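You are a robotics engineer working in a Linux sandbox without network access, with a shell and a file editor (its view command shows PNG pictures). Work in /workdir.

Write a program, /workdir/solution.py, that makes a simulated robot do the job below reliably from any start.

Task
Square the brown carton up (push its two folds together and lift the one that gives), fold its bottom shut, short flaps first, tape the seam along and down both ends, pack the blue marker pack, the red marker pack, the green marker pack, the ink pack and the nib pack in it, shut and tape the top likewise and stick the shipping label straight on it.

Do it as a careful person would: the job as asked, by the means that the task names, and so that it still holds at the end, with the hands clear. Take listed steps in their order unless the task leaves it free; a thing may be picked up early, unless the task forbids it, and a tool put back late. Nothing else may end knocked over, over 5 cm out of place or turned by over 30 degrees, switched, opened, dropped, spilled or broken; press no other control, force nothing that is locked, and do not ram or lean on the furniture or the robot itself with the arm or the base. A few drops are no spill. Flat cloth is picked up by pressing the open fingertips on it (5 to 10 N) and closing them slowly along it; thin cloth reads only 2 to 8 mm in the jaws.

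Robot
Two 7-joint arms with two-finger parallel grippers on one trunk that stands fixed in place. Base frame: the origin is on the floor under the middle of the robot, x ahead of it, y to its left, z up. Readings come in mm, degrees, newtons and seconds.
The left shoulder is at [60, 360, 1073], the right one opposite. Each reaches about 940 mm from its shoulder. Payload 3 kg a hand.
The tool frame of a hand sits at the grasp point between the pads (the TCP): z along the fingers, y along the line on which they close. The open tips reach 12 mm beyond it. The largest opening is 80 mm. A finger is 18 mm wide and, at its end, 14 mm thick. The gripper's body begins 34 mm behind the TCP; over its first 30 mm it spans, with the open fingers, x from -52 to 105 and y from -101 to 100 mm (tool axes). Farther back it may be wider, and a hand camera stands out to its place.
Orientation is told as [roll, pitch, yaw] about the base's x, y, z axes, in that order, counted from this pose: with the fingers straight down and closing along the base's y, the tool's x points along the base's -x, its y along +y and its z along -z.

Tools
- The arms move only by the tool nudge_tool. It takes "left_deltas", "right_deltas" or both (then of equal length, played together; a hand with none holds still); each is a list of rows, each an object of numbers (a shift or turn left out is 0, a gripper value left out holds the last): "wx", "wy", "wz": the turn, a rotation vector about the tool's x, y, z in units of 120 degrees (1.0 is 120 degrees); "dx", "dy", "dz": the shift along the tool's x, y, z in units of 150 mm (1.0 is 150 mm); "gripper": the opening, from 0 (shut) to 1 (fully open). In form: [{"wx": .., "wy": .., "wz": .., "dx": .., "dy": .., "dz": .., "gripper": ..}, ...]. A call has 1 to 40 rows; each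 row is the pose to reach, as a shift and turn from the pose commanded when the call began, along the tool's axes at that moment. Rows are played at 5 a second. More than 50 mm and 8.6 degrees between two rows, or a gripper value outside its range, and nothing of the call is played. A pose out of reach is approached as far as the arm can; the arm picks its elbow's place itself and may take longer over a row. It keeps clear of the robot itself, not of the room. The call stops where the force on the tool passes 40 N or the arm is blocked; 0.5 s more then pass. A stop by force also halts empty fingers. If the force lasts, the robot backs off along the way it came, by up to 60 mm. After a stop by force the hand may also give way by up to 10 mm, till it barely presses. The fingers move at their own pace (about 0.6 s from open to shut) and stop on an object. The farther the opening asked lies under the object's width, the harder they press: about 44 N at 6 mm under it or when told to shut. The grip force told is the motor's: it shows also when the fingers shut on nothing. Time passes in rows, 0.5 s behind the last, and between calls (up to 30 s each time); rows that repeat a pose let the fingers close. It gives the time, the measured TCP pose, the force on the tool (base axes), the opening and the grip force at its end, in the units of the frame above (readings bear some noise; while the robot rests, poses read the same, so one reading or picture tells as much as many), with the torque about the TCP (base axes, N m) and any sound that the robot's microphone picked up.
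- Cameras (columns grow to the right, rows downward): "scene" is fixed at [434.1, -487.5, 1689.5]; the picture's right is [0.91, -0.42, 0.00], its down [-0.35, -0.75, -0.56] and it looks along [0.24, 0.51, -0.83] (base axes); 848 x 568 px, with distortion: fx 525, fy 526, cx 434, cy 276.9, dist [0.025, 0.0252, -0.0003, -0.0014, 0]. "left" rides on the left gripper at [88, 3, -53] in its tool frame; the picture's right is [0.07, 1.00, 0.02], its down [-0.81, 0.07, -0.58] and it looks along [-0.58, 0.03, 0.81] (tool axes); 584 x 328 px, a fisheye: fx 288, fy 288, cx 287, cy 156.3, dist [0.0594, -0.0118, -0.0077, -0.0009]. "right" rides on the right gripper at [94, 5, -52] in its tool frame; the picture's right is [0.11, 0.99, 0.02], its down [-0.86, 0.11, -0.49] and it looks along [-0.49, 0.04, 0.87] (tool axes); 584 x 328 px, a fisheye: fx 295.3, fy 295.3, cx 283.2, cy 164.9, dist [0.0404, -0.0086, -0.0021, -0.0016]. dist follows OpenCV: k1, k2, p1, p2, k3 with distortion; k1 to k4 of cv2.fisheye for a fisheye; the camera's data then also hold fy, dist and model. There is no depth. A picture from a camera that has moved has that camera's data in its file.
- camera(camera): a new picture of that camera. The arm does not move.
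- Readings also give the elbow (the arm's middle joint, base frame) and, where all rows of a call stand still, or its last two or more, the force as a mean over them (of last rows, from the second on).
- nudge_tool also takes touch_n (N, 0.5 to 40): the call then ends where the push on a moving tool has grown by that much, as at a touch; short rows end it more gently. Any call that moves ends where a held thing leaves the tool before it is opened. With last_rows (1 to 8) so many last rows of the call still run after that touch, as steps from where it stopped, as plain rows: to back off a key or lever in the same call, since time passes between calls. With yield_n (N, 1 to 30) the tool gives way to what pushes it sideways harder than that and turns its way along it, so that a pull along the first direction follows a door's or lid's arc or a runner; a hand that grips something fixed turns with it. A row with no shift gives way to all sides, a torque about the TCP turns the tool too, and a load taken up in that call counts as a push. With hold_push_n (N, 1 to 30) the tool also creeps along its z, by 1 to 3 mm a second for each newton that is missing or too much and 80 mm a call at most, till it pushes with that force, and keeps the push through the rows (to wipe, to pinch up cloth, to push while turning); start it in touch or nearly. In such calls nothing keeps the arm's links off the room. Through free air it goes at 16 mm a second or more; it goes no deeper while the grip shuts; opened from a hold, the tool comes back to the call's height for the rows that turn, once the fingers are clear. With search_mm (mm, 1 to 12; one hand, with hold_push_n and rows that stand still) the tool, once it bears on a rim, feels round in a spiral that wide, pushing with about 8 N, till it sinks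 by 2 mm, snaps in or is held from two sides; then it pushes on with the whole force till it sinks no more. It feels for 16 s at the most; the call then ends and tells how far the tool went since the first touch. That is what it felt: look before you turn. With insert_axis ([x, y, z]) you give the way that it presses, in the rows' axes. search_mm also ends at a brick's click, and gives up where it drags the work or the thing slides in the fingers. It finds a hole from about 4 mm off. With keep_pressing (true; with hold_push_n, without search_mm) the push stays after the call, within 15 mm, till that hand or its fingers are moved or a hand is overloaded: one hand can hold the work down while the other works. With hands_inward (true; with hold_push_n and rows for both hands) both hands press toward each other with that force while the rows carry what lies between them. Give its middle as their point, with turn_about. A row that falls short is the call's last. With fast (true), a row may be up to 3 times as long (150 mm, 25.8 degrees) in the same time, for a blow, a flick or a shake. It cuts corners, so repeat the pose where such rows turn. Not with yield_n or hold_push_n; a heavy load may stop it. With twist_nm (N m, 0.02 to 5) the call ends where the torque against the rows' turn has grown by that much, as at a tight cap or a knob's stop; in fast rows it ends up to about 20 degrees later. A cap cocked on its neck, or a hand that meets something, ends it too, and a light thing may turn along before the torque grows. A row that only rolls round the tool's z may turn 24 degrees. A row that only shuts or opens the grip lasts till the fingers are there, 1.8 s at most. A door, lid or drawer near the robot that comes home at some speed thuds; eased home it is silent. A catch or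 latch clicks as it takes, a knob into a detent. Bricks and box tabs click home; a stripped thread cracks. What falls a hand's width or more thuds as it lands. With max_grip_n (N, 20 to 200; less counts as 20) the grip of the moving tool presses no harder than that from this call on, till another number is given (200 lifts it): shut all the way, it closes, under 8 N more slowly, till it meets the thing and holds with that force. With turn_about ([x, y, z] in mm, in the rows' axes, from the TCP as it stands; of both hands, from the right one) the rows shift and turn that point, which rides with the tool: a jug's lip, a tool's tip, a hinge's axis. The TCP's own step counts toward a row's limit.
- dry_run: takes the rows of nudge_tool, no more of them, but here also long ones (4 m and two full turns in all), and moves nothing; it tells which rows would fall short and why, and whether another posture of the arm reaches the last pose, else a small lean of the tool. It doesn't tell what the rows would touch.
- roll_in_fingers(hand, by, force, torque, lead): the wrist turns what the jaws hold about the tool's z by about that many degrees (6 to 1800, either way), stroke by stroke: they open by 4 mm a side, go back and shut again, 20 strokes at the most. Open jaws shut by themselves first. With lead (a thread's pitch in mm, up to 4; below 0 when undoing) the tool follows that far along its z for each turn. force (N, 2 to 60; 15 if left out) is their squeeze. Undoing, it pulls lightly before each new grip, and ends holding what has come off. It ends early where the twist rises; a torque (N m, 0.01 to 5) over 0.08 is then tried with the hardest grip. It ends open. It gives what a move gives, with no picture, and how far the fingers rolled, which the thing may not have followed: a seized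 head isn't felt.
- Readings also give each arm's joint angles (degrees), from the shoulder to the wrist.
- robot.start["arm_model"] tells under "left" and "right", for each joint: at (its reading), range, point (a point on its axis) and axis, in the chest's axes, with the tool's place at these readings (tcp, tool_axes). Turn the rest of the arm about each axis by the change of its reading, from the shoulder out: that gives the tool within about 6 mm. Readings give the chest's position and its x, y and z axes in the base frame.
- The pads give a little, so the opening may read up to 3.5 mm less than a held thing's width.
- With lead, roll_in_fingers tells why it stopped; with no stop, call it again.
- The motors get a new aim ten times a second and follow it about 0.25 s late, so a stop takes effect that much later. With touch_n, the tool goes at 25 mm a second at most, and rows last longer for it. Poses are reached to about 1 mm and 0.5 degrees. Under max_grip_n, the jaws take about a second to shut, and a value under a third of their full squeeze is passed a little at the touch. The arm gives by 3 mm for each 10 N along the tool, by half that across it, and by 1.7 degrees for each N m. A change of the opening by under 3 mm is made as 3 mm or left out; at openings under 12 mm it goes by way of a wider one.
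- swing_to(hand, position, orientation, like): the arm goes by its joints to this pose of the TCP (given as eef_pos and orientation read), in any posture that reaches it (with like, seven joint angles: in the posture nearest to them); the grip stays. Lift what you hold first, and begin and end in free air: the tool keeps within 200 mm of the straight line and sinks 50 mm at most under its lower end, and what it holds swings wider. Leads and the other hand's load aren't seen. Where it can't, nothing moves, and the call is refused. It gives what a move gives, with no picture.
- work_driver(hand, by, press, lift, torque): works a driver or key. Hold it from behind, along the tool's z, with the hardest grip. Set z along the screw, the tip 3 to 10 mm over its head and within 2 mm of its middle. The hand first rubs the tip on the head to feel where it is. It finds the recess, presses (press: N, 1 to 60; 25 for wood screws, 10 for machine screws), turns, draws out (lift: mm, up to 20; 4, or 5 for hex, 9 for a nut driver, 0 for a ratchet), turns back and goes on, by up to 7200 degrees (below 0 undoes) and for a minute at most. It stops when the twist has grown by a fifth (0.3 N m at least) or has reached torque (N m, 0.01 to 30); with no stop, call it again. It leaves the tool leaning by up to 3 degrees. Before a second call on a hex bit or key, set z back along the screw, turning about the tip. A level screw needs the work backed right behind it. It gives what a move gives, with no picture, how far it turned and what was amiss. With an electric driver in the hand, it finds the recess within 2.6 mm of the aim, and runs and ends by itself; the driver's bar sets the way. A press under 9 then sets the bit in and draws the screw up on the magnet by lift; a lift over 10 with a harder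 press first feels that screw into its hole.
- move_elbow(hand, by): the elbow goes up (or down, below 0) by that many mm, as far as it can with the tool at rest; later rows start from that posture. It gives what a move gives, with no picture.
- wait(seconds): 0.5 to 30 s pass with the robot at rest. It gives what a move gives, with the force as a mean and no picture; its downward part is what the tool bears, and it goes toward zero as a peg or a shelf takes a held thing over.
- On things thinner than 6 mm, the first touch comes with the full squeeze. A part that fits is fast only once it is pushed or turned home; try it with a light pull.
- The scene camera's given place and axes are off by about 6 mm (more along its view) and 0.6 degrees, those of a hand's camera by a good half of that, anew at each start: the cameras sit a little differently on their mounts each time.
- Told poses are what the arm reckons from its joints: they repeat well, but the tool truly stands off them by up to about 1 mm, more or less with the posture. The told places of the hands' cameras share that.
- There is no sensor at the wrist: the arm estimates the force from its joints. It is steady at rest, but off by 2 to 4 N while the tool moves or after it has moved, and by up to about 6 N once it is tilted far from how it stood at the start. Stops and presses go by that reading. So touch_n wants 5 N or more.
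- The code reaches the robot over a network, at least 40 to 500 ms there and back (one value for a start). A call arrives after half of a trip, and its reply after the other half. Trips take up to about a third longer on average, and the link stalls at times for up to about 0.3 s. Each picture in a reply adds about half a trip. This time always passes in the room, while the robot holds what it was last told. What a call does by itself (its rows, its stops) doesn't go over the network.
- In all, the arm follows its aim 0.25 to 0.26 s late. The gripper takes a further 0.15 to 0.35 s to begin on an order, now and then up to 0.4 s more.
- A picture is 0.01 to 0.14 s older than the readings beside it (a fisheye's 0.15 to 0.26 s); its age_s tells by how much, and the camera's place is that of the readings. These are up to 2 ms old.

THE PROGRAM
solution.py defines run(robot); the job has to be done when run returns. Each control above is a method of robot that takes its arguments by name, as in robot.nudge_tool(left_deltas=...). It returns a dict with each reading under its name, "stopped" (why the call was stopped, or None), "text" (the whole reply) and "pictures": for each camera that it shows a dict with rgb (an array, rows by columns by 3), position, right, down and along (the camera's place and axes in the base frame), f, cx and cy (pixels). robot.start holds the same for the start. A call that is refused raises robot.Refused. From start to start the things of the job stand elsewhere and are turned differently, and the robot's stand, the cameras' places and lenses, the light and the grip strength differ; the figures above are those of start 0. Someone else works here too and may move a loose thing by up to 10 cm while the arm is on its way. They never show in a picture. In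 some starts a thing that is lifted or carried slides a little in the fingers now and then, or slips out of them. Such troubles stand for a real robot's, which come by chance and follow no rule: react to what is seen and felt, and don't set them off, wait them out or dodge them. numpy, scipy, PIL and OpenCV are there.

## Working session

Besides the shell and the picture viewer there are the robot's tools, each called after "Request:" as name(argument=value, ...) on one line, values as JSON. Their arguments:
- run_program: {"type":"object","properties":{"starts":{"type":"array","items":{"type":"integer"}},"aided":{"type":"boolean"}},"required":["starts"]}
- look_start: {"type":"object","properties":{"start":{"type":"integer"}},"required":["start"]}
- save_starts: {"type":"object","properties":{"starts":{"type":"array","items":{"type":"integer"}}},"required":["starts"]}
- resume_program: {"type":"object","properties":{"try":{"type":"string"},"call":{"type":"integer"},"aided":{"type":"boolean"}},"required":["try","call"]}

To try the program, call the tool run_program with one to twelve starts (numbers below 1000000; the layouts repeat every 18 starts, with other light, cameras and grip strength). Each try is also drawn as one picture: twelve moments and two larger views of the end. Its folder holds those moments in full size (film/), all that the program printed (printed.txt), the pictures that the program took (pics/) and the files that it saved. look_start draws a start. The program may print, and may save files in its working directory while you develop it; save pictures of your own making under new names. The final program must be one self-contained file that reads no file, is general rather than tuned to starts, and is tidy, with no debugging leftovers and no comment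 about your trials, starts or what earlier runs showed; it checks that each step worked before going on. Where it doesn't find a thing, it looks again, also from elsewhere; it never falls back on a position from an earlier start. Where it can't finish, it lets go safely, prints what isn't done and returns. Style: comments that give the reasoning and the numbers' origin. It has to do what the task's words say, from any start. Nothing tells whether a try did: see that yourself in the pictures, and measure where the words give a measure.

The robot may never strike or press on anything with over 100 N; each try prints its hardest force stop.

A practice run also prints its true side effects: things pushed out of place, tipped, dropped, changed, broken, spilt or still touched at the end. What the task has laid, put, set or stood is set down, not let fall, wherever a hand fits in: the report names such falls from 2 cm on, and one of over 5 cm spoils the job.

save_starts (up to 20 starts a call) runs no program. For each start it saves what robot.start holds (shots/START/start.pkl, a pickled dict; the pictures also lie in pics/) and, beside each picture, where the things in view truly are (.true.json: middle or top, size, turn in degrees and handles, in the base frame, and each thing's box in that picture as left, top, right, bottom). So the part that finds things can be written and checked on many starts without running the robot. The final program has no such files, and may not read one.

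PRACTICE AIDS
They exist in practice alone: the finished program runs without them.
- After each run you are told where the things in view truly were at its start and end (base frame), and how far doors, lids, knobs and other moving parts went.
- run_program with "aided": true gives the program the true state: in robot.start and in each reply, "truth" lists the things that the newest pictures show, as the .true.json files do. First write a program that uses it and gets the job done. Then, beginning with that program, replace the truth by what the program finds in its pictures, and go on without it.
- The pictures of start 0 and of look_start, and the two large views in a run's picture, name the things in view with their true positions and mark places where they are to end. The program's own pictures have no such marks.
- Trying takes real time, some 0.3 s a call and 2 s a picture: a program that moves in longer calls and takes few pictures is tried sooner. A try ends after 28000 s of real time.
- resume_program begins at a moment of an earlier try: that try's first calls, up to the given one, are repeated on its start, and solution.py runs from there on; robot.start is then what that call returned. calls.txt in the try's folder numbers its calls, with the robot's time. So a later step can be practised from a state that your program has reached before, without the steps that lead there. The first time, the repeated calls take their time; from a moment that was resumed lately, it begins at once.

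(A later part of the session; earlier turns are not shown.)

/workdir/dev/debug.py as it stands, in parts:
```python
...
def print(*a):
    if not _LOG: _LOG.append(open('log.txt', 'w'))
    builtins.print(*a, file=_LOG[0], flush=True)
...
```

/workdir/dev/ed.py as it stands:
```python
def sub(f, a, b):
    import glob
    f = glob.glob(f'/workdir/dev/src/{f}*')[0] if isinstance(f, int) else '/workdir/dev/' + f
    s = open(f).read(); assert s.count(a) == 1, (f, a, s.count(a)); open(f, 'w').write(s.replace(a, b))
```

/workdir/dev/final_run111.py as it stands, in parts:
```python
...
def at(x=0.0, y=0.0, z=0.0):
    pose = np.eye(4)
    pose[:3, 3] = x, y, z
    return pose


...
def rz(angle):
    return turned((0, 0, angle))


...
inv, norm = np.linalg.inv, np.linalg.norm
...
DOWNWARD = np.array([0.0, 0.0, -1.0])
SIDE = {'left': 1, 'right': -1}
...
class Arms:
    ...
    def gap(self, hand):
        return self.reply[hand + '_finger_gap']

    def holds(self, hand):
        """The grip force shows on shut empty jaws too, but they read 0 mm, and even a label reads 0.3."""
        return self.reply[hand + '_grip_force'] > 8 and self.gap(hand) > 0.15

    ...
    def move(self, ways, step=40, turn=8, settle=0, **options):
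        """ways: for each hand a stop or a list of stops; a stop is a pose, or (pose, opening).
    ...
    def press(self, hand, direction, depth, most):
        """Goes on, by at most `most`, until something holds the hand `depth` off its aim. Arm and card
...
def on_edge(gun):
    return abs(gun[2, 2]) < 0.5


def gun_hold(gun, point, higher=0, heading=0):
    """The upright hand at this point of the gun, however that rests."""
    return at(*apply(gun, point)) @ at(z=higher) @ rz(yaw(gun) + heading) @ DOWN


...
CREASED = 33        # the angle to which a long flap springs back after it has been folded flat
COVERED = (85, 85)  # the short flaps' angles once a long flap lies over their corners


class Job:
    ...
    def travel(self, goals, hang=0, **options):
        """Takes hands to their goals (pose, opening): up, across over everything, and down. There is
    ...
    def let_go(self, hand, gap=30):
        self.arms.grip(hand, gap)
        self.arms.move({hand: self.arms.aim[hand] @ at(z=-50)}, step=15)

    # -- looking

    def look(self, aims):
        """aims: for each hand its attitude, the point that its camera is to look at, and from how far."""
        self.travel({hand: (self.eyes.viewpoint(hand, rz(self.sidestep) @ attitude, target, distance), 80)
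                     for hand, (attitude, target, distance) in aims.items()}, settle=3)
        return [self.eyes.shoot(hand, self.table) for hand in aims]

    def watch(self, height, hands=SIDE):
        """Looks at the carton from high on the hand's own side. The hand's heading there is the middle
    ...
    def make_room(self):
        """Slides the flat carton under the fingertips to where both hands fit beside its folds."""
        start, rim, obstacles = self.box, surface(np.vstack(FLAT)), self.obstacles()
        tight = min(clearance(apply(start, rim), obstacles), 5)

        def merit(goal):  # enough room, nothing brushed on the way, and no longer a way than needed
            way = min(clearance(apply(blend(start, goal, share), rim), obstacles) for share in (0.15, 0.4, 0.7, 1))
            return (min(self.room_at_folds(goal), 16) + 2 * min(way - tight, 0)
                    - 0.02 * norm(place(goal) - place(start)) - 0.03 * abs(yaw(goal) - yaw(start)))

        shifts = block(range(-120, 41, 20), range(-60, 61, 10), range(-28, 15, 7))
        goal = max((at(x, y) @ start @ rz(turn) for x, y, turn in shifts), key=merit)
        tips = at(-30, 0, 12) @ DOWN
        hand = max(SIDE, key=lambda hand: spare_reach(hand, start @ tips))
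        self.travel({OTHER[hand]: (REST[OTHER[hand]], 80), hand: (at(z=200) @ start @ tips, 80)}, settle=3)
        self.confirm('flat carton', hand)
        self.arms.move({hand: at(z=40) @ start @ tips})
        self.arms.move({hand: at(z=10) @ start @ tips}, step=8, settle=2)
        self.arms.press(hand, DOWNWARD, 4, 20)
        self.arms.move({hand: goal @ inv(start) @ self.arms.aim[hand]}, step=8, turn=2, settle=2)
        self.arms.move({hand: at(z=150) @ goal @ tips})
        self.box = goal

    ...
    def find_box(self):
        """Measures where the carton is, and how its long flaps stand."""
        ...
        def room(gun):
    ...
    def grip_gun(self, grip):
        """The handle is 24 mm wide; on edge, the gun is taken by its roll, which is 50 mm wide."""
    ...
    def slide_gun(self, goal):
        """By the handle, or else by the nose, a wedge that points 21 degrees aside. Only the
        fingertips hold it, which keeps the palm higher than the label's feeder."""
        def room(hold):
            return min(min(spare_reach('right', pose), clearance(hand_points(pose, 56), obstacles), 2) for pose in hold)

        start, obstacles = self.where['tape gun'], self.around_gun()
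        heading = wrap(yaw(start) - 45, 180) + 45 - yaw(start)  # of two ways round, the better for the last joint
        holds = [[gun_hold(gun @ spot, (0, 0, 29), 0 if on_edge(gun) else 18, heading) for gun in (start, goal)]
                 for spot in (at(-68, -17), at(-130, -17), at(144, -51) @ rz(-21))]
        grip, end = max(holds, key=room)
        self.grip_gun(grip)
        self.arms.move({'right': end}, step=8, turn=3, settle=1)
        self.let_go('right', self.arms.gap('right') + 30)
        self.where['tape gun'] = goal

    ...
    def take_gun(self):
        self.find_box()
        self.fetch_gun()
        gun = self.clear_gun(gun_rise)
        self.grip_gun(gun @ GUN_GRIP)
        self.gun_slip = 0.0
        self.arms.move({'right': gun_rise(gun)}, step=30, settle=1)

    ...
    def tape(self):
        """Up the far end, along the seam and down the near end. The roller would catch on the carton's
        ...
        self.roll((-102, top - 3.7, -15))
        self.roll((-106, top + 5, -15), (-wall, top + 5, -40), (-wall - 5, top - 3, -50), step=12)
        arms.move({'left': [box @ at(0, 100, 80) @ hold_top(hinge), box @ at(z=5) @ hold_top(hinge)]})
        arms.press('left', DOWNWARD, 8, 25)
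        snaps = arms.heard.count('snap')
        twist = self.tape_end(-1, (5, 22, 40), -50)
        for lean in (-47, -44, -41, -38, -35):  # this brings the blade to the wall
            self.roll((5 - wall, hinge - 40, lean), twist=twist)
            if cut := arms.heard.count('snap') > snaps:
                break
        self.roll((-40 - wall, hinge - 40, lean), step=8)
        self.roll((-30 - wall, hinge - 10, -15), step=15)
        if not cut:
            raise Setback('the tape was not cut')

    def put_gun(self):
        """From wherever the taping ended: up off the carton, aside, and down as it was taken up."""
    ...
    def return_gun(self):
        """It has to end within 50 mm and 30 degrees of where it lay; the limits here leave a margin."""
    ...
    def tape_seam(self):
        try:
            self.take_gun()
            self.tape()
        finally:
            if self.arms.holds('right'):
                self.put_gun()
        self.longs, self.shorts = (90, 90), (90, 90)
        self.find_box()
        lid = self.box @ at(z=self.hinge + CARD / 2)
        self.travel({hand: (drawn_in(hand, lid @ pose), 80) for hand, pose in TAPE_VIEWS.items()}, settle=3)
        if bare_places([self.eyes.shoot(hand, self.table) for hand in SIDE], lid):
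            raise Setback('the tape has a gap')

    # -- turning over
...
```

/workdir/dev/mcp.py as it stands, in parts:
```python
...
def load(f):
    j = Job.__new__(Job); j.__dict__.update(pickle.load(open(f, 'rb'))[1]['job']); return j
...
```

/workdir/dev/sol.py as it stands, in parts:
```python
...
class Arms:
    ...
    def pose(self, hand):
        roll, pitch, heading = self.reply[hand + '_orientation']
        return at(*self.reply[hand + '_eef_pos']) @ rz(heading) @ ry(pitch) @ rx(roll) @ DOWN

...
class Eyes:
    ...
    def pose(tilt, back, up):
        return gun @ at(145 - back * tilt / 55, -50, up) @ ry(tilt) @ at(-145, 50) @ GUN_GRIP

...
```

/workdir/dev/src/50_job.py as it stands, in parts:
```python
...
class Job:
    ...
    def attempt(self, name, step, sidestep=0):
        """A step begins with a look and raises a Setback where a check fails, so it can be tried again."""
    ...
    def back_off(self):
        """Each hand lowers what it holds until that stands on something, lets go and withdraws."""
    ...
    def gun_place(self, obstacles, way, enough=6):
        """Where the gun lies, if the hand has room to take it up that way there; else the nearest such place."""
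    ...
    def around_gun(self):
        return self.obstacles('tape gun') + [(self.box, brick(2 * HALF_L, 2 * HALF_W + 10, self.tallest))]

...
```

```bash
cd /workdir/dev && python3 - <<'E'
from ed import sub
sub(50, """COVERED = (85, 85)  # the short flaps' angles once a long flap lies over their corners
""", """COVERED = (85, 85)  # the short flaps' angles once a long flap lies over their corners
TAPED = (90, 90)    # the angles of either pair of flaps under the tape
""")
sub(50, """        self.arms.move({hand: self.arms.aim[hand] @ at(z=-50)}, step=15)

""", """        self.arms.move({hand: self.arms.aim[hand] @ at(z=-50)}, step=15)

    def drag(self, hand, tips, shift):
        \"\"\"Presses the open fingertips on a thing with about 10 N and slides it over the table.\"\"\"
        self.arms.move({hand: at(z=40) @ tips})
        self.arms.move({hand: at(z=10) @ tips}, step=8, settle=2)
        self.arms.press(hand, DOWNWARD, 4, 20)
        self.arms.move({hand: shift @ self.arms.aim[hand]}, step=8, turn=2, settle=2)
        self.arms.move({hand: at(z=50) @ shift @ tips})

""")
sub(50, """        self.arms.move({hand: at(z=40) @ start @ tips})
        self.arms.move({hand: at(z=10) @ start @ tips}, step=8, settle=2)
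        self.arms.press(hand, DOWNWARD, 4, 20)
        self.arms.move({hand: goal @ inv(start) @ self.arms.aim[hand]}, step=8, turn=2, settle=2)
        self.arms.move({hand: at(z=150) @ goal @ tips})
""", """        self.drag(hand, start @ tips, goal @ inv(start))
""")
sub(50, '''        """By the handle, or else by the nose, a wedge that points 21 degrees aside. Only the
        fingertips hold it, which keeps the palm higher than the label's feeder."""
''', '''        """By the handle, in the very fingertips, which keeps the palm higher than the label's feeder.
        Where a fallen gun's handle is not to be had, the hand presses on its roll instead, or takes
        one that stands on edge by its nose, a wedge that points 21 degrees aside."""
''')
sub(50, """        holds = [[gun_hold(gun @ spot, (0, 0, 29), 0 if on_edge(gun) else 18, heading) for gun in (start, goal)]
                 for spot in (at(-68, -17), at(-130, -17), at(144, -51) @ rz(-21))]
        grip, end = max(holds, key=room)
        self.grip_gun(grip)
        self.arms.move({'right': end}, step=8, turn=3, settle=1)
        self.let_go('right', self.arms.gap('right') + 30)
""", """        spots = [at(-68, -17), at(-130, -17)] + [at(144, -51) @ rz(-21)] * int(on_edge(start))
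        grip, end = max(([gun_hold(gun @ spot, (0, 0, 29), 0 if on_edge(gun) else 18, heading) for gun in (start, goal)]
                         for spot in spots), key=room)
        if self.gun_home is None or on_edge(start) or room((grip, end)) > 0:
            self.grip_gun(grip)
            self.arms.move({'right': end}, step=8, turn=3, settle=1)
            self.let_go('right', self.arms.gap('right') + 30)
        else:
            tips, _ = max(([gun_hold(gun, (30, -5, 29), 39, heading + turn) for gun in (start, goal)]
                           for turn in (90, -90)), key=room)
            self.travel({'right': (at(z=60) @ tips, 56)})
            self.drag('right', tips, goal @ inv(start))
""")
sub(50, """            if cut := arms.heard.count('snap') > snaps:
                break
""", """            if arms.heard.count('snap') > snaps:
                self.longs = self.shorts = TAPED
                break
""")
sub(50, """        if not cut:
            raise""", """        if self.shorts != TAPED:
            raise""")
sub(50, """        try:
            self.take_gun()
            self.tape()
        finally:
            if self.arms.holds('right'):
                self.put_gun()
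        self.longs, self.shorts = (90, 90), (90, 90)
        self.find_box()
""", """        if self.shorts == TAPED:  # an earlier attempt got as far as the cut, and may have lost the gun after it
            self.return_gun()
        else:
            try:
                self.take_gun()
                self.tape()
            finally:
                if self.arms.holds('right'):
                    self.put_gun()
        self.find_box()
""")
sub(50, """for hand in SIDE], lid):
            raise""", """for hand in SIDE], lid):
            self.shorts = COVERED
            raise""")
E
awk 'length>120' src/*.py; python3 build.py && python3 smoke.py 2>&1 | tail -3; cp final_run111.py ../solution.py
python3 - <<'E'
import pickle, numpy as np
np.set_printoptions(precision=1, suppress=True)
n, st = pickle.load(open('/workdir/runs/113_start213/state6.pkl','rb'))
print(n); j=st['job']; print({k:(v[:3,3] if getattr(v,'shape',())==(4,4) else v) for k,v in j.items() if k!='where'}); print({k:v[:3,3] for k,v in j['where'].items()})
E
grep -n "tape gun:" ../runs/113_start213/log.txt | head
```

```text
== end call=634 t=0 real=26
139
{'table': np.float64(735.3644093299577), 'edge': array([514.9,  -1.8, 734.7]), 'scale': np.float64(1.0593307706461026), 'box': array([650. , -90. , 735.4]), 'hinge': 177.0, 'longs': [np.float64(41.26208130168619), np.float64(33.93618783893894)], 'shorts': (85, 85), 'gun_home': None, 'gun_slip': 0.0, 'tallest': 251.0, 'sidestep': 0}
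{'blue marker pack': array([610.8, 266.7, 734.7]), 'red marker pack': array([695. , 205.6, 734.7]), 'green marker pack': array([767.5, 249.3, 734.7]), 'ink pack': array([890.4, 299.6, 734.7]), 'nib pack': array([869.6, 118.3, 734.7]), 'tape gun': array([ 664.9, -356. ,  734.7]), 'label': array([ 732. , -497.8,  809.7])}
12:  tape gun: [665,-356,0] m0.95 survey err [-2.1,0.0,-0.3,-0.3]
28:  tape gun: [665,-358,-1] m0.92 find err [-2.1,-1.6,0.4,-0.9]
86:  tape gun: [669,-358,-1] m0.92 find err [-2.1,-0.9,0.4,-0.3]
92:  tape gun: [628,-381,-1] m0.94 find err [-2.3,-0.5,0.4,-0.8]
93:  tape gun: [629,-321,9] m0.93 find err [-1.5,-1.3,0.4,-0.1]
99:  tape gun: [625,-325,8] m0.93 find err [-1.3,-1.5,0.4,-0.0]
103:  tape gun: [631,-324,7] m0.93 find err [-1.8,-1.3,0.4,-0.5]
104:  tape gun: [664,-358,-1] m0.92 find err [-1.8,-1.0,0.4,0.0]
```

```bash
cd /workdir/runs && grep -h "^  heard" 07[2-9]*/log.txt 08*/log.txt 09*/log.txt 1*/log.txt 2>/dev/null | tr -d '|' | awk '{print $2}' | sort | uniq -c | sort -rn | head -30; grep -l "tape has a gap" */log.txt | tr '\n' ' '; grep -h "heard.*snap" 104*/trace.txt | sed 's/.*!!//' | sort | uniq -c
```

```text
     51 rrrrrrrrrrrrrrrrrrs
     17 rrrrrrrrrrrrrrrrrs
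      9 t
      2 rrrrrrrrrrrrrrrs
      1 tt
      1 rsrrrrrrrrrrrrs
      1 rrrrrrrrrrrrrs
      1 rrrrrrrrrrrrrrrrrrsrs
      1 rrrrrrrrrrrrrrr
      1 rrr
      1 r
079_start109/log.txt      20   heard: snap
```

```bash
cd /workdir/runs && for f in 07[2-9]*/log.txt 08*/log.txt 09*/log.txt 1*/log.txt; do tr -d '|' < $f | grep -H --label=$f -B3 "heard.*sr" | cut -c1-190; done
```

```text
075_start93/log.txt-  tape gun: [787,-216,36] err [0.0,0.0,0.6,-0.0]
075_start93/log.txt-  tape gun: [765,-156,36] err [-0.5,-0.7,0.6,-0.2]
075_start93/log.txt-== 7 taping the bottom call=145 t=307 real=243 c=[659,-11,859],-16,90 bb=32 fb=41 lb=87 rb=86 rw=89
075_start93/log.txt:  heard rsrrrrrrrrrrrrs
113_start210/log.txt-  box: [670,32,-15] moved [-1,2,0] [35,36] m0.93 err [0.6,-0.7,1.6,-0.4] bt=33 bw ft=34 lt=85 rb rt=85 rw  m[1,34,18,-11,0,30] m[-1,-31,18,-13,0,30] m[-11,34,41,-11,0,53
113_start210/log.txt-  tape gun: [722,-193,6] m0.93 find err [-0.2,-1.1,0.6,-0.2]
113_start210/log.txt-  box: [670,32,-16] moved [0,-1,0] [89,96] m0.94 err [0.8,-1.3,1.6,-0.7] bt bw ft lt rb rt rw  m[0,35,18,-10,0,30] m[0,-30,18,-12,0,30] m[-12,34,41,-10,0,53] i[-55,-22,5
113_start210/log.txt:  heard rrrrrrrrrrrrrrrrrrsrs
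```

```bash
cd /workdir/runs && grep "heard" 113_start210/trace.txt | tail -8 | sed 's/ q\[[^]]*\]//g; s/ T\[[^]]*\]//g' | cut -c1-220; echo; grep "heard" 075_start93/trace.txt | sed 's/.*!!//' | head -5;  cat 1*/trace.txt 09*/trace.txt | grep -o "heard:.*" | tr ' ,' '\n\n' | sort | uniq -c | sort -rn | head
```

```text
596 roll:1380<tape_end:1393 lF[0,0,14] R[790,-3,288] e[1.0,-1.2,0.1] F[6,0,-2] g24.8 c=[649,-41,797],165,90 bb=90  G[-1,7,-3][4,-7,-3] !!  heard: rip
601 tape:1418<tape_seam:1466 lF[0,0,13] R[798,-5,302] e[0.1,-0.2,3.6] F[2,-1,5] g22.1 c=[649,-41,797],165,90 bb=90  G[5,0,-3][5,1,-3] !!  heard: rip
602 roll:1380<tape:1420 lF[0,0,13] R[705,21,304] e[1.2,-0.4,3.7] F[4,-1,5] g22.1 c=[649,-41,797],165,90 bb=90  G[5,0,-2][5,0,-3] !!  heard: rip, rip, rip, rip
604 roll:1380<tape:1424 R[556,62,304] e[0.6,0.3,3.7] F[5,0,6] g22.1 c=[649,-41,797],165,90 bt=90  G[5,1,-3][6,0,-3] !!  heard: rip, rip, rip, rip, rip, rip, rip
625 roll:1380<tape_end:1396 lF[-2,0,15] R[438,95,246] e[-1.2,1.0,-0.8] F[-1,2,-2] g28.1 c=[649,-41,797],165,90 bb=90  G[12,-15,-1][12,12,-3] !!  heard: rip
628 roll:1380<tape_end:1396 lF[-2,0,15] R[438,95,229] e[-1.7,0.8,-0.6] F[0,1,-3] g29.0 c=[649,-41,797],165,90 bb=90  G[12,-16,-1][13,14,-3] !!  heard: rip
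629 roll:1380<tape_end:1393 lF[-2,0,15] R[438,95,211] e[-1.5,0.4,-0.2] F[-2,1,-3] g29.0 c=[649,-41,797],165,90 bb=90  G[12,-17,-1][12,14,-3] !!  heard: rip, snap, rip
637 carry_gun:1375<put_gun:1448 R[692,-224,283] e[-0.3,-0.8,-0.2] F[0,0,-4] g22.1 c=[649,-41,797],165,90 bt=90  G[12,0,-1][14,0,-2] !!  heard: snap

  heard: rip
  heard: snap, rip
  heard: rip, rip, rip, rip
  heard: rip, rip, rip, rip, rip, rip, rip
  heard: snap
    872 rip
    490 heard:
    443 
     50 snap
     20 the
      6 thud
      5 tool;
      5 thud|stopped
      5 thing
      5 pose
```

```bash
cd /workdir/dev && grep -n "snaps" src/50_job.py; python3 - <<'E'
from ed import sub
sub(50, """        snaps = arms.heard.count('snap')
""", "")
sub(50, """            if arms.heard.count('snap') > snaps:
""", """            if arms.heard[-1:] == ['snap']:  # cut, and no more tape has come off since
""")
E
cat > x.py <<'E'

def extra(job):
    SPY.step = 'taping'
    arms = job.arms; arms.reply = SPY.start; arms.aim = {h: arms.pose(h) for h in SIDE}; SPY.n = 213
    arms.heard = ['snap']
    job.gun_home = job.where['tape gun']
    job.where['tape gun'] = job.gun_place(job.around_gun(), gun_rise)
    job.longs = job.shorts = TAPED
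    job.back_off()
    for k, s in enumerate((0, 15, -15, 0, 25)):
        print('== attempt', k, SPY.n)
        if job.attempt('taping', job.tape_seam, s): print('OK', SPY.n); break
    job.attempt('tumble', job.tumble)
E
python3 build.py from=113.213:6 last=6 x=x.py
```

```text
677:        snaps = arms.heard.count('snap')
681:            if arms.heard.count('snap') > snaps:
resume 113_start213 call 139
```

Request:
resume_program(try="112_start213", call=213, aided=true)

```text
start 213: the program ran to its end; ended at 584 s after 83 calls; force stops 0; side effects: none; picture: runs/115_start213/film.png
truly, at the start (base frame, mm): brown carton middle [671.0, -29.0, 736.0], turned -89.0 degrees; marker pack middle [611.0, 265.0, 746.0], turned -92.0 degrees; brown carton inside top [627.0, -29.0, 813.0], turned -89.0 degrees; marker pack middle [695.0, 205.0, 746.0], turned -83.0 degrees; marker pack middle [767.0, 248.0, 746.0], turned -87.0 degrees; ink pack middle [890.0, 299.0, 756.0], turned -84.0 degrees; nib pack middle [872.0, 117.0, 756.0], turned -65.0 degrees; shipping label middle [733.0, -499.0, 810.0], turned -97.0 degrees; red tape gun middle [667.0, -356.0, 764.0], turned 0.0 degrees; brown carton back bottom flap middle [584.0, -180.0, 745.0], turned to 0.0 degrees (shut 90.0, open 0.0); brown carton back wall middle [673.0, -179.0, 745.0], turned to 178.0 degrees (shut 90.0, open 0.0); brown carton back top flap middle [762.0, -177.0, 745.0], turned to 0.0 degrees (shut 90.0, open 0.0); brown carton left bottom flap middle [586.0, 5.0, 743.0], turned to 0.0 degrees (shut 90.0, open 0.0); brown carton left wall middle [671.0, 6.0, 743.0], turned to 2.0 degrees (shut 90.0, open 0.0); brown carton front bottom flap middle [583.0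, -30.0, 736.0], turned to 0.0 degrees (shut 90.0, open 0.0); label feeder middle [759.0, -502.0, 772.0], turned -97.0 degrees
truly, at the end (base frame, mm): brown carton middle [646.0, -169.0, 848.0], turned 90.0 degrees; marker pack middle [611.0, 265.0, 746.0], turned -92.0 degrees; brown carton inside top [691.0, -92.0, 848.0], turned 90.0 degrees; marker pack middle [695.0, 205.0, 746.0], turned -83.0 degrees; marker pack middle [767.0, 248.0, 746.0], turned -87.0 degrees; ink pack middle [890.0, 299.0, 756.0], turned -84.0 degrees; nib pack middle [872.0, 117.0, 756.0], turned -65.0 degrees; shipping label middle [733.0, -499.0, 810.0], turned -97.0 degrees; brown carton back wall middle [646.0, -15.0, 848.0], turned to 90.1 degrees (shut 90.0, open 0.0); brown carton front bottom flap middle [697.0, -130.0, 848.0], turned to 90.2 degrees (shut 90.0, open 0.0); brown carton back bottom flap middle [697.0, -53.0, 848.0], turned to 90.2 degrees (shut 90.0, open 0.0); brown carton left bottom flap middle [693.0, -92.0, 922.0], turned to 89.9 degrees (shut 90.0, open 0.0); brown carton left wall middle [646.0, -92.0, 960.0], turned to 89.9 degrees (shut 90.0, open 0.0); brown carton front top flap middle [558.0, -169.0, 848.0], turned to 0.6 degrees (shut 90.0, open 0.0); brown carton back top flap middle [557.0, -16.0, 848.0], turned to 0.9 degrees (shut 90.0, open 0.0); brown carton left top flap middle [561.0, -92.0, 960.0], turned to 0.0 degrees (shut 90.0, open 0.0)
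truly, parts that move: brown carton back bottom flap turns from 90 (shut) to 0 (open) degrees: 0 at the start, -2.3 to 90.3 on the way, 90.2 at the end; brown carton back wall turns from 90 (shut) to 0 (open) degrees: 178 at the start, 45 to 178 on the way, 90.1 at the end; brown carton back top flap turns from 90 (shut) to 0 (open) degrees: 0 at the start, 0 to 2.3 on the way, 0.9 at the end; brown carton left bottom flap turns from 90 (shut) to 0 (open) degrees: 0 at the start, 0 to 108.1 on the way, 89.9 at the end; brown carton left wall turns from 90 (shut) to 0 (open) degrees: 2 at the start, 2 to 135 on the way, 89.9 at the end; brown carton front bottom flap turns from 90 (shut) to 0 (open) degrees: 0 at the start, -1.2 to 90.3 on the way, 90.2 at the end; brown carton left top flap turns from 90 (shut) to 0 (open) degrees: 0 at the start, 0 to 0 on the way, 0 at the end; brown carton front top flap turns from 90 (shut) to 0 (open) degrees: 0 at the start, 0 to 1.3 on the way, 0.6 at the end
```

```bash
cd /workdir/runs/115_start213 && cp ../../dev/final_run111.py ../../solution.py; cat log.txt | cut -c1-170; grep "drag\|turn_gun\|grip_gun\|slide_gun" trace.txt | grep -v "swing" | sed 's/ q\[[^]]*\]//g; s/ T\[[^]]*\]//g; s/ c=[^ ]*//' | cut -c1-150
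```

```text
== end call=139 t=272 real=0 lab[186,-374,75,8,0,74,75] c=[630,-164,861],-15,90 bb=90 fb=90 lb=90 lw=90
== attempt 0 221
  tape gun: [783,-391,178] m-0.33 find err [2.2,-0.6,70.3,-0.1]
  tape gun: [784,-390,176] m-0.35 find err [1.9,1.5,70.3,0.1]
  tape gun: [708,-306,175] m0.42 find err [2.5,0.5,69.3,0.4]
  tape gun: [673,-358,-1] m0.92 find err [-2.9,-0.9,0.4,0.1]
  box: [651,-91,-15] moved [1,0,0] [95,85] m0.95 err [0.8,-0.8,-0.6,0.0] bb fb lb lw rb 
OK 288
244 travel:874<grip_gun:1288 R[848,-412,120] e[-0.1,0.1,0.4] F[0,0,0] g55.6 fb=90
245 grip_gun:1289<slide_gun:1309 R[848,-412,40] e[-0.2,0.4,0.1] F[0,1,0] g55.6 fb=90
246 grip_gun:1290<slide_gun:1309 R[848,-412,40] e[-0.3,0.2,0.1] F[-1,0,0] g22.0 fb=90 G[-106,0,-21][81,0,-14]
247 slide_gun:1310<clear_gun:1329 R[768,-322,40] e[0.0,0.3,0.1] F[0,-2,-1] g22.0 bb=90 G[-106,0,-21][81,0,-14]
248 let_go:886<slide_gun:1311 R[768,-322,40] e[-0.1,-0.1,0.2] F[1,-1,-1] g51.8 bb=90
249 let_go:887<slide_gun:1311 R[768,-322,90] e[0.1,-0.3,-0.4] F[0,0,-2] g51.8 bb=90
259 travel:874<grip_gun:1288 R[833,-333,98] e[0.4,0.3,0.4] F[0,0,1] g56.0 bb=90
260 grip_gun:1289<turn_gun:1341 R[833,-333,18] e[-0.1,0.1,0.1] F[0,1,-1] g56.0 bb=90
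261 grip_gun:1290<turn_gun:1341 R[833,-333,18] e[-0.1,-0.2,0.3] F[0,-1,0] g22.3 bb=90 G[82,-32,28][85,1,9]
262 turn_gun:1342<fetch_gun:1371 R[650,-318,294] e[0.0,-0.4,-0.7] F[1,1,-5] g22.0 bb=90 G[19,-35,-118][70,0,-35]
263 carry_gun:1387<turn_gun:1344 R[639,-373,404] e[0.4,-0.3,0.3] F[0,0,-5] g22.0 bb=90 G[18,-35,-119][69,0,-36]
264 carry_gun:1387<turn_gun:1348 R[639,-373,321] e[-0.3,-0.2,0.2] F[1,2,-5] g22.0 bb=90 G[47,-35,-105][80,0,-34]
265 turn_gun:1349<fetch_gun:1371 R[478,-372,28] e[-0.1,-0.4,1.8] F[-3,0,4] g22.0 fb=90 G[-184,-34,-19][3,0,-8]
266 turn_gun:1349<fetch_gun:1371 R[535,-372,28] e[-0.9,-0.1,1.4] F[-1,-1,2] g22.0 fb=90 G[-185,-34,-18][3,0,-8]
267 let_go:886<turn_gun:1350 R[535,-372,28] e[-1.1,-0.1,1.3] F[0,0,-1] g56.0 fb=90
268 let_go:887<turn_gun:1350 R[535,-372,78] e[-0.0,-0.7,0.1] F[-1,0,0] g56.0 fb=90
```

View /workdir/runs/115_start213/film.png

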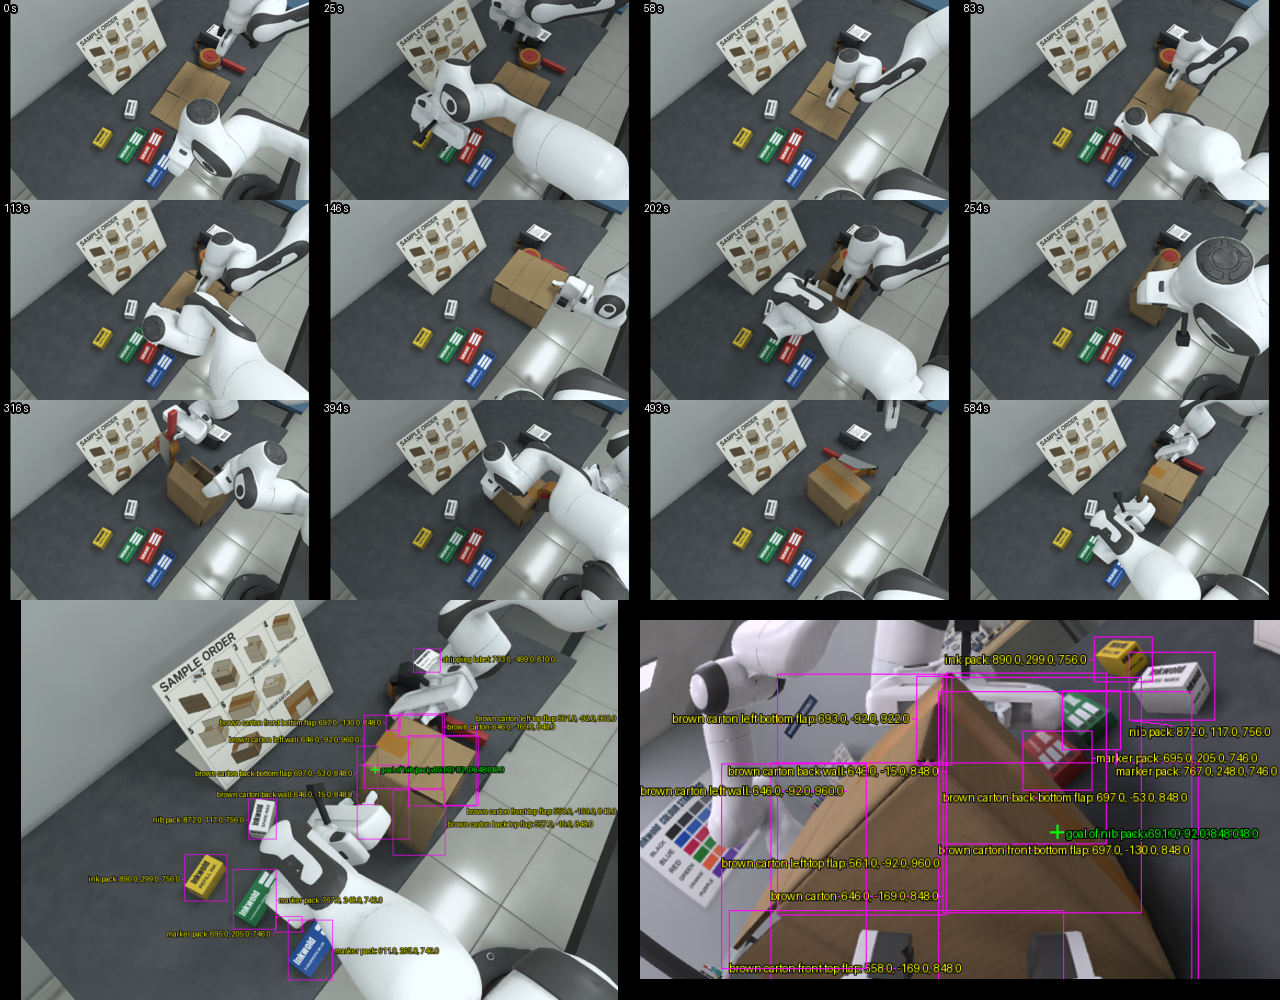

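```bash
cd /workdir/dev && sed -i 's/SPY.n = 213/SPY.n = 258/; /job.attempt(.tumble/d' x.py && python3 build.py from=113.213:6 last=6 x=x.py && sed -i 's/or room((grip, end)) > 0:/or print("handle room", room((grip, end))):/' ../solution.py && grep -c "handle room" ../solution.py
```

```text
resume 113_start213 call 139
1
```

Request:
resume_program(try="112_start213", call=258, aided=true)

```text
start 213: the program ran to its end; ended at 759 s after 149 calls; force stops 0; side effects: none; picture: runs/116_start213/film.png
truly, at the start (base frame, mm): brown carton middle [671.0, -29.0, 736.0], turned -89.0 degrees; marker pack middle [611.0, 265.0, 746.0], turned -92.0 degrees; brown carton inside top [627.0, -29.0, 813.0], turned -89.0 degrees; marker pack middle [695.0, 205.0, 746.0], turned -83.0 degrees; marker pack middle [767.0, 248.0, 746.0], turned -87.0 degrees; ink pack middle [890.0, 299.0, 756.0], turned -84.0 degrees; nib pack middle [872.0, 117.0, 756.0], turned -65.0 degrees; shipping label middle [733.0, -499.0, 810.0], turned -97.0 degrees; red tape gun middle [667.0, -356.0, 764.0], turned 0.0 degrees; brown carton back bottom flap middle [584.0, -180.0, 745.0], turned to 0.0 degrees (shut 90.0, open 0.0); brown carton back wall middle [673.0, -179.0, 745.0], turned to 178.0 degrees (shut 90.0, open 0.0); brown carton back top flap middle [762.0, -177.0, 745.0], turned to 0.0 degrees (shut 90.0, open 0.0); brown carton left bottom flap middle [586.0, 5.0, 743.0], turned to 0.0 degrees (shut 90.0, open 0.0); brown carton left wall middle [671.0, 6.0, 743.0], turned to 2.0 degrees (shut 90.0, open 0.0); brown carton front bottom flap middle [583.0, -30.0, 736.0], turned to 0.0 degrees (shut 90.0, open 0.0); label feeder middle [759.0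, -502.0, 772.0], turned -97.0 degrees
truly, at the end (base frame, mm): brown carton middle [644.0, -144.0, 861.0], turned -11.0 degrees; marker pack middle [611.0, 265.0, 746.0], turned -92.0 degrees; brown carton inside top [659.0, -69.0, 906.0], turned -11.0 degrees; marker pack middle [695.0, 205.0, 746.0], turned -83.0 degrees; marker pack middle [767.0, 248.0, 746.0], turned -87.0 degrees; ink pack middle [890.0, 299.0, 756.0], turned -84.0 degrees; nib pack middle [872.0, 117.0, 756.0], turned -65.0 degrees; shipping label middle [733.0, -499.0, 810.0], turned -97.0 degrees; brown carton left bottom flap middle [587.0, -55.0, 908.0], turned to 89.9 degrees (shut 90.0, open 0.0); brown carton left wall middle [549.0, -48.0, 861.0], turned to 89.9 degrees (shut 90.0, open 0.0); brown carton back bottom flap middle [666.0, -31.0, 912.0], turned to 90.3 degrees (shut 90.0, open 0.0); brown carton front bottom flap middle [651.0, -107.0, 912.0], turned to 90.2 degrees (shut 90.0, open 0.0); brown carton right bottom flap middle [731.0, -83.0, 908.0], turned to 90.0 degrees (shut 90.0, open 0.0); brown carton back wall middle [674.0, 6.0, 861.0], turned to 90.1 degrees (shut 90.0, open 0.0); brown carton right wall middle [769.0, -90.0, 861.0], turned to 89.9 degrees (shut 90.0, open 0.0); brown carton left top flap middle [549.0, -48.0, 776.0], turned to 0.0 degrees (shut 90.0, open 0.0)
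truly, parts that move: brown carton back bottom flap turns from 90 (shut) to 0 (open) degrees: 0 at the start, 0 to 90.3 on the way, 90.3 at the end; brown carton back wall turns from 90 (shut) to 0 (open) degrees: 178 at the start, 90.1 to 178 on the way, 90.1 at the end; brown carton back top flap turns from 90 (shut) to 0 (open) degrees: 0 at the start, 0 to 1.8 on the way, 1.8 at the end; brown carton left bottom flap turns from 90 (shut) to 0 (open) degrees: 0 at the start, 0 to 89.9 on the way, 89.9 at the end; brown carton left wall turns from 90 (shut) to 0 (open) degrees: 2 at the start, 2 to 89.9 on the way, 89.9 at the end; brown carton front bottom flap turns from 90 (shut) to 0 (open) degrees: 0 at the start, 0 to 90.2 on the way, 90.2 at the end; brown carton right bottom flap turns from 90 (shut) to 0 (open) degrees: 90 at the start, 90 to 90 on the way, 90 at the end; brown carton right wall turns from 90 (shut) to 0 (open) degrees: 89.9 at the start, 89.9 to 89.9 on the way, 89.9 at the end
```

```bash
cd /workdir/runs/116_start213 && cp ../../dev/final_run111.py ../../solution.py; cat log.txt | cut -c1-170; grep "drag\|turn_gun\|grip_gun\|slide_gun" trace.txt | grep -v "swing" | sed 's/ q\[[^]]*\]//g; s/ T\[[^]]*\]//g; s/ [a-z][a-z]=.*//' | cut -c1-130 | head -64
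```

```text
== end call=139 t=272 real=0 lab[186,-374,75,8,0,74,75] c=[630,-164,861],-15,90 bb=90 fb=90 lb=90 lw=90 rb=90 rw=90
== attempt 0 266
  tape gun: [713,-359,154] m0.63 find err [3.1,0.8,56.3,0.9]
handle room -12.10400671258492
  tape gun: [696,-302,173] m0.42 find err [2.6,0.7,70.3,-0.4]
  NOTE 299 ['carry_gun:1387', 'turn_gun:1344'] stopped in row 5 (right hand): the held thing left the tool; the commanded pose is now the measured one
taping: the arm stopped (stopped in row 5 (right hand): the held thing left the tool; the commanded pose is now the measured one)
== attempt 1 303
  tape gun: [753,-190,173] m0.56 find err [-1.2,18.5,64.4,-21.4]
  tape gun: [748,-181,-166] m0.51 find err [-6.4,27.2,113.4,-0.4]
  tape gun: [747,-269,-157] m0.31 find err [-10.7,26.4,113.4,0.1]
  NOTE 338 ['travel:863', 'tip_gun:1358'] stopped in row 4 (right hand): the held thing left the tool; the commanded pose is now the measured one
taping: the arm stopped (stopped in row 4 (right hand): the held thing left the tool; the commanded pose is now the measured one)
== attempt 2 343
  tape gun: [748,-271,-157] m0.37 find err [-10.4,26.0,113.4,-0.3]
  tape gun: [659,-357,-11] m0.93 find err [-2.7,-0.7,0.4,-0.0]
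handle room 2
  tape gun: [664,-356,-3] m0.94 find err [-2.0,-1.2,0.4,0.1]
  box: [660,-71,-11] moved [4,21,4] [85,85] m0.95 err [1.0,-2.6,-0.6,-0.3] bb fb lb lw rb 
OK 407
275 travel:863<slide_gun:1315 R[552,-379,324] e[0.0,-0.1,0.4] F[0,-1,-2] g79.9 c=[630,-164,861],-15,90
277 travel:874<slide_gun:1315 R[682,-350,128] e[-0.0,0.1,-0.2] F[0,0,-1] g56.0 c=[630,-164,861],-15,90
278 drag:891<slide_gun:1316 R[682,-350,108] e[0.3,0.3,0.6] F[1,0,0] g56.0 c=[630,-164,861],-15,90
279 drag:892<slide_gun:1316 R[682,-350,78] e[-0.3,-0.3,-0.4] F[-1,0,-1] g56.0 c=[630,-164,861],-15,90
280 drag:893<slide_gun:1316 R[682,-350,74] e[0.1,-0.1,0.6] F[-1,0,0] g56.0 c=[630,-164,861],-15,90
281 drag:893<slide_gun:1316 R[682,-350,70] e[0.3,-0.1,0.3] F[0,0,0] g56.0 c=[630,-164,861],-15,90
282 drag:893<slide_gun:1316 R[682,-350,67] e[0.4,-0.1,2.9] F[-2,0,6] g56.2 c=[630,-164,861],-15,90
283 drag:893<slide_gun:1316 R[682,-350,66] e[0.5,-0.1,4.0] F[-3,-1,8] g56.2 c=[630,-164,861],-15,90
284 drag:894<slide_gun:1316 R[661,-301,66] e[1.2,-0.4,3.8] F[0,0,7] g56.0 c=[630,-164,861],-15,90
285 drag:895<slide_gun:1316 R[661,-301,118] e[-0.6,0.2,-0.3] F[0,0,0] g56.0 c=[630,-164,861],-15,90
295 travel:874<grip_gun:1288 R[820,-336,98] e[0.0,0.4,0.3] F[0,0,0] g56.0 c=[630,-164,861],-15,90
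296 grip_gun:1289<turn_gun:1341 R[820,-336,18] e[0.3,-0.1,-0.1] F[0,-1,0] g56.0 c=[630,-164,861],-15,90
297 grip_gun:1290<turn_gun:1341 R[820,-336,18] e[0.3,-0.3,0.1] F[0,-1,0] g22.0 c=[630,-164,861],-15,90
298 turn_gun:1342<fetch_gun:1371 R[638,-312,294] e[0.6,-0.4,0.1] F[1,0,-6] g22.0 c=[630,-164,861],-15,90
299 carry_gun:1387<turn_gun:1344 R[639,-373,404] e[-1.9,59.6,0.9] F[1,0,-1] g0.0 c=[644,-144,861],-11,90
318 travel:863<grip_gun:1288 R[641,-227,324] e[0.0,0.1,-0.1] F[1,0,-2] g79.9 c=[644,-144,861],-11,90
320 travel:874<grip_gun:1288 R[822,-193,121] e[0.5,0.3,0.8] F[1,-1,0] g79.9 c=[644,-144,861],-11,90
321 grip_gun:1289<slide_gun:1309 R[822,-193,41] e[-1.2,-0.1,10.5] F[-1,0,17] g79.9 c=[644,-144,861],-11,90
322 grip_gun:1290<slide_gun:1309 R[822,-193,41] e[-1.2,-0.5,10.3] F[4,1,14] g33.8 c=[644,-144,861],-11,90
323 slide_gun:1310<clear_gun:1329 R[823,-269,41] e[-0.6,2.5,10.4] F[-2,5,14] g33.8 c=[644,-144,861],-11,90
324 let_go:886<slide_gun:1311 R[823,-269,41] e[-1.0,2.3,10.4] F[0,0,0] g63.9 c=[644,-144,861],-11,90
325 let_go:887<slide_gun:1311 R[823,-269,91] e[0.0,0.2,-0.3] F[0,2,-2] g63.9 c=[644,-144,861],-11,90
335 travel:874<grip_gun:1288 R[722,-311,167] e[0.2,0.1,-0.4] F[0,0,-2] g79.9 c=[644,-144,861],-11,90
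336 grip_gun:1289<tip_gun:1357 R[722,-311,87] e[0.3,-0.1,-0.2] F[1,-1,1] g79.9 c=[644,-144,861],-11,90
337 grip_gun:1290<tip_gun:1357 R[722,-311,87] e[0.2,-0.0,-0.1] F[0,-1,1] g54.2 c=[644,-144,861],-11,90
358 travel:874<grip_gun:1288 R[722,-313,167] e[0.6,0.5,0.1] F[0,1,0] g79.9 c=[644,-144,861],-11,90
359 grip_gun:1289<tip_gun:1357 R[722,-313,87] e[0.3,0.1,0.1] F[1,-1,0] g79.9 c=[644,-144,861],-11,90
360 grip_gun:1290<tip_gun:1357 R[722,-313,87] e[0.2,0.4,0.2] F[0,0,0] g54.2 c=[644,-144,861],-11,90
376 travel:863<slide_gun:1315 R[548,-363,324] e[-0.0,0.1,-0.4] F[-1,0,0] g79.9 c=[644,-144,861],-11,90
378 travel:874<slide_gun:1315 R[688,-367,128] e[0.4,0.0,0.7] F[0,1,0] g56.0 c=[644,-144,861],-11,90
379 drag:891<slide_gun:1316 R[688,-367,108] e[0.2,0.2,0.0] F[0,0,0] g56.0 c=[644,-144,861],-11,90
380 drag:892<slide_gun:1316 R[688,-367,78] e[-0.1,0.1,0.3] F[0,-1,0] g56.0 c=[644,-144,861],-11,90
381 drag:893<slide_gun:1316 R[688,-367,74] e[-0.3,0.1,-0.4] F[1,-1,0] g56.0 c=[644,-144,861],-11,90
382 drag:893<slide_gun:1316 R[688,-367,70] e[-0.3,0.3,0.2] F[1,0,0] g56.0 c=[644,-144,861],-11,90
383 drag:893<slide_gun:1316 R[688,-367,66] e[0.3,-0.1,0.0] F[1,0,0] g56.0 c=[644,-144,861],-11,90
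384 drag:893<slide_gun:1316 R[688,-367,62] e[1.0,-0.1,3.3] F[0,-1,6] g56.0 c=[644,-144,861],-11,90
385 drag:893<slide_gun:1316 R[688,-367,61] e[1.0,-0.1,4.0] F[2,-1,7] g56.0 c=[644,-144,861],-11,90
386 drag:894<slide_gun:1316 R[695,-361,61] e[0.8,-0.8,4.5] F[-1,0,9] g56.0 c=[644,-144,861],-11,90
387 drag:895<slide_gun:1316 R[695,-361,117] e[0.4,-0.1,0.4] F[0,0,-1] g56.0 c=[644,-144,861],-11,90
```

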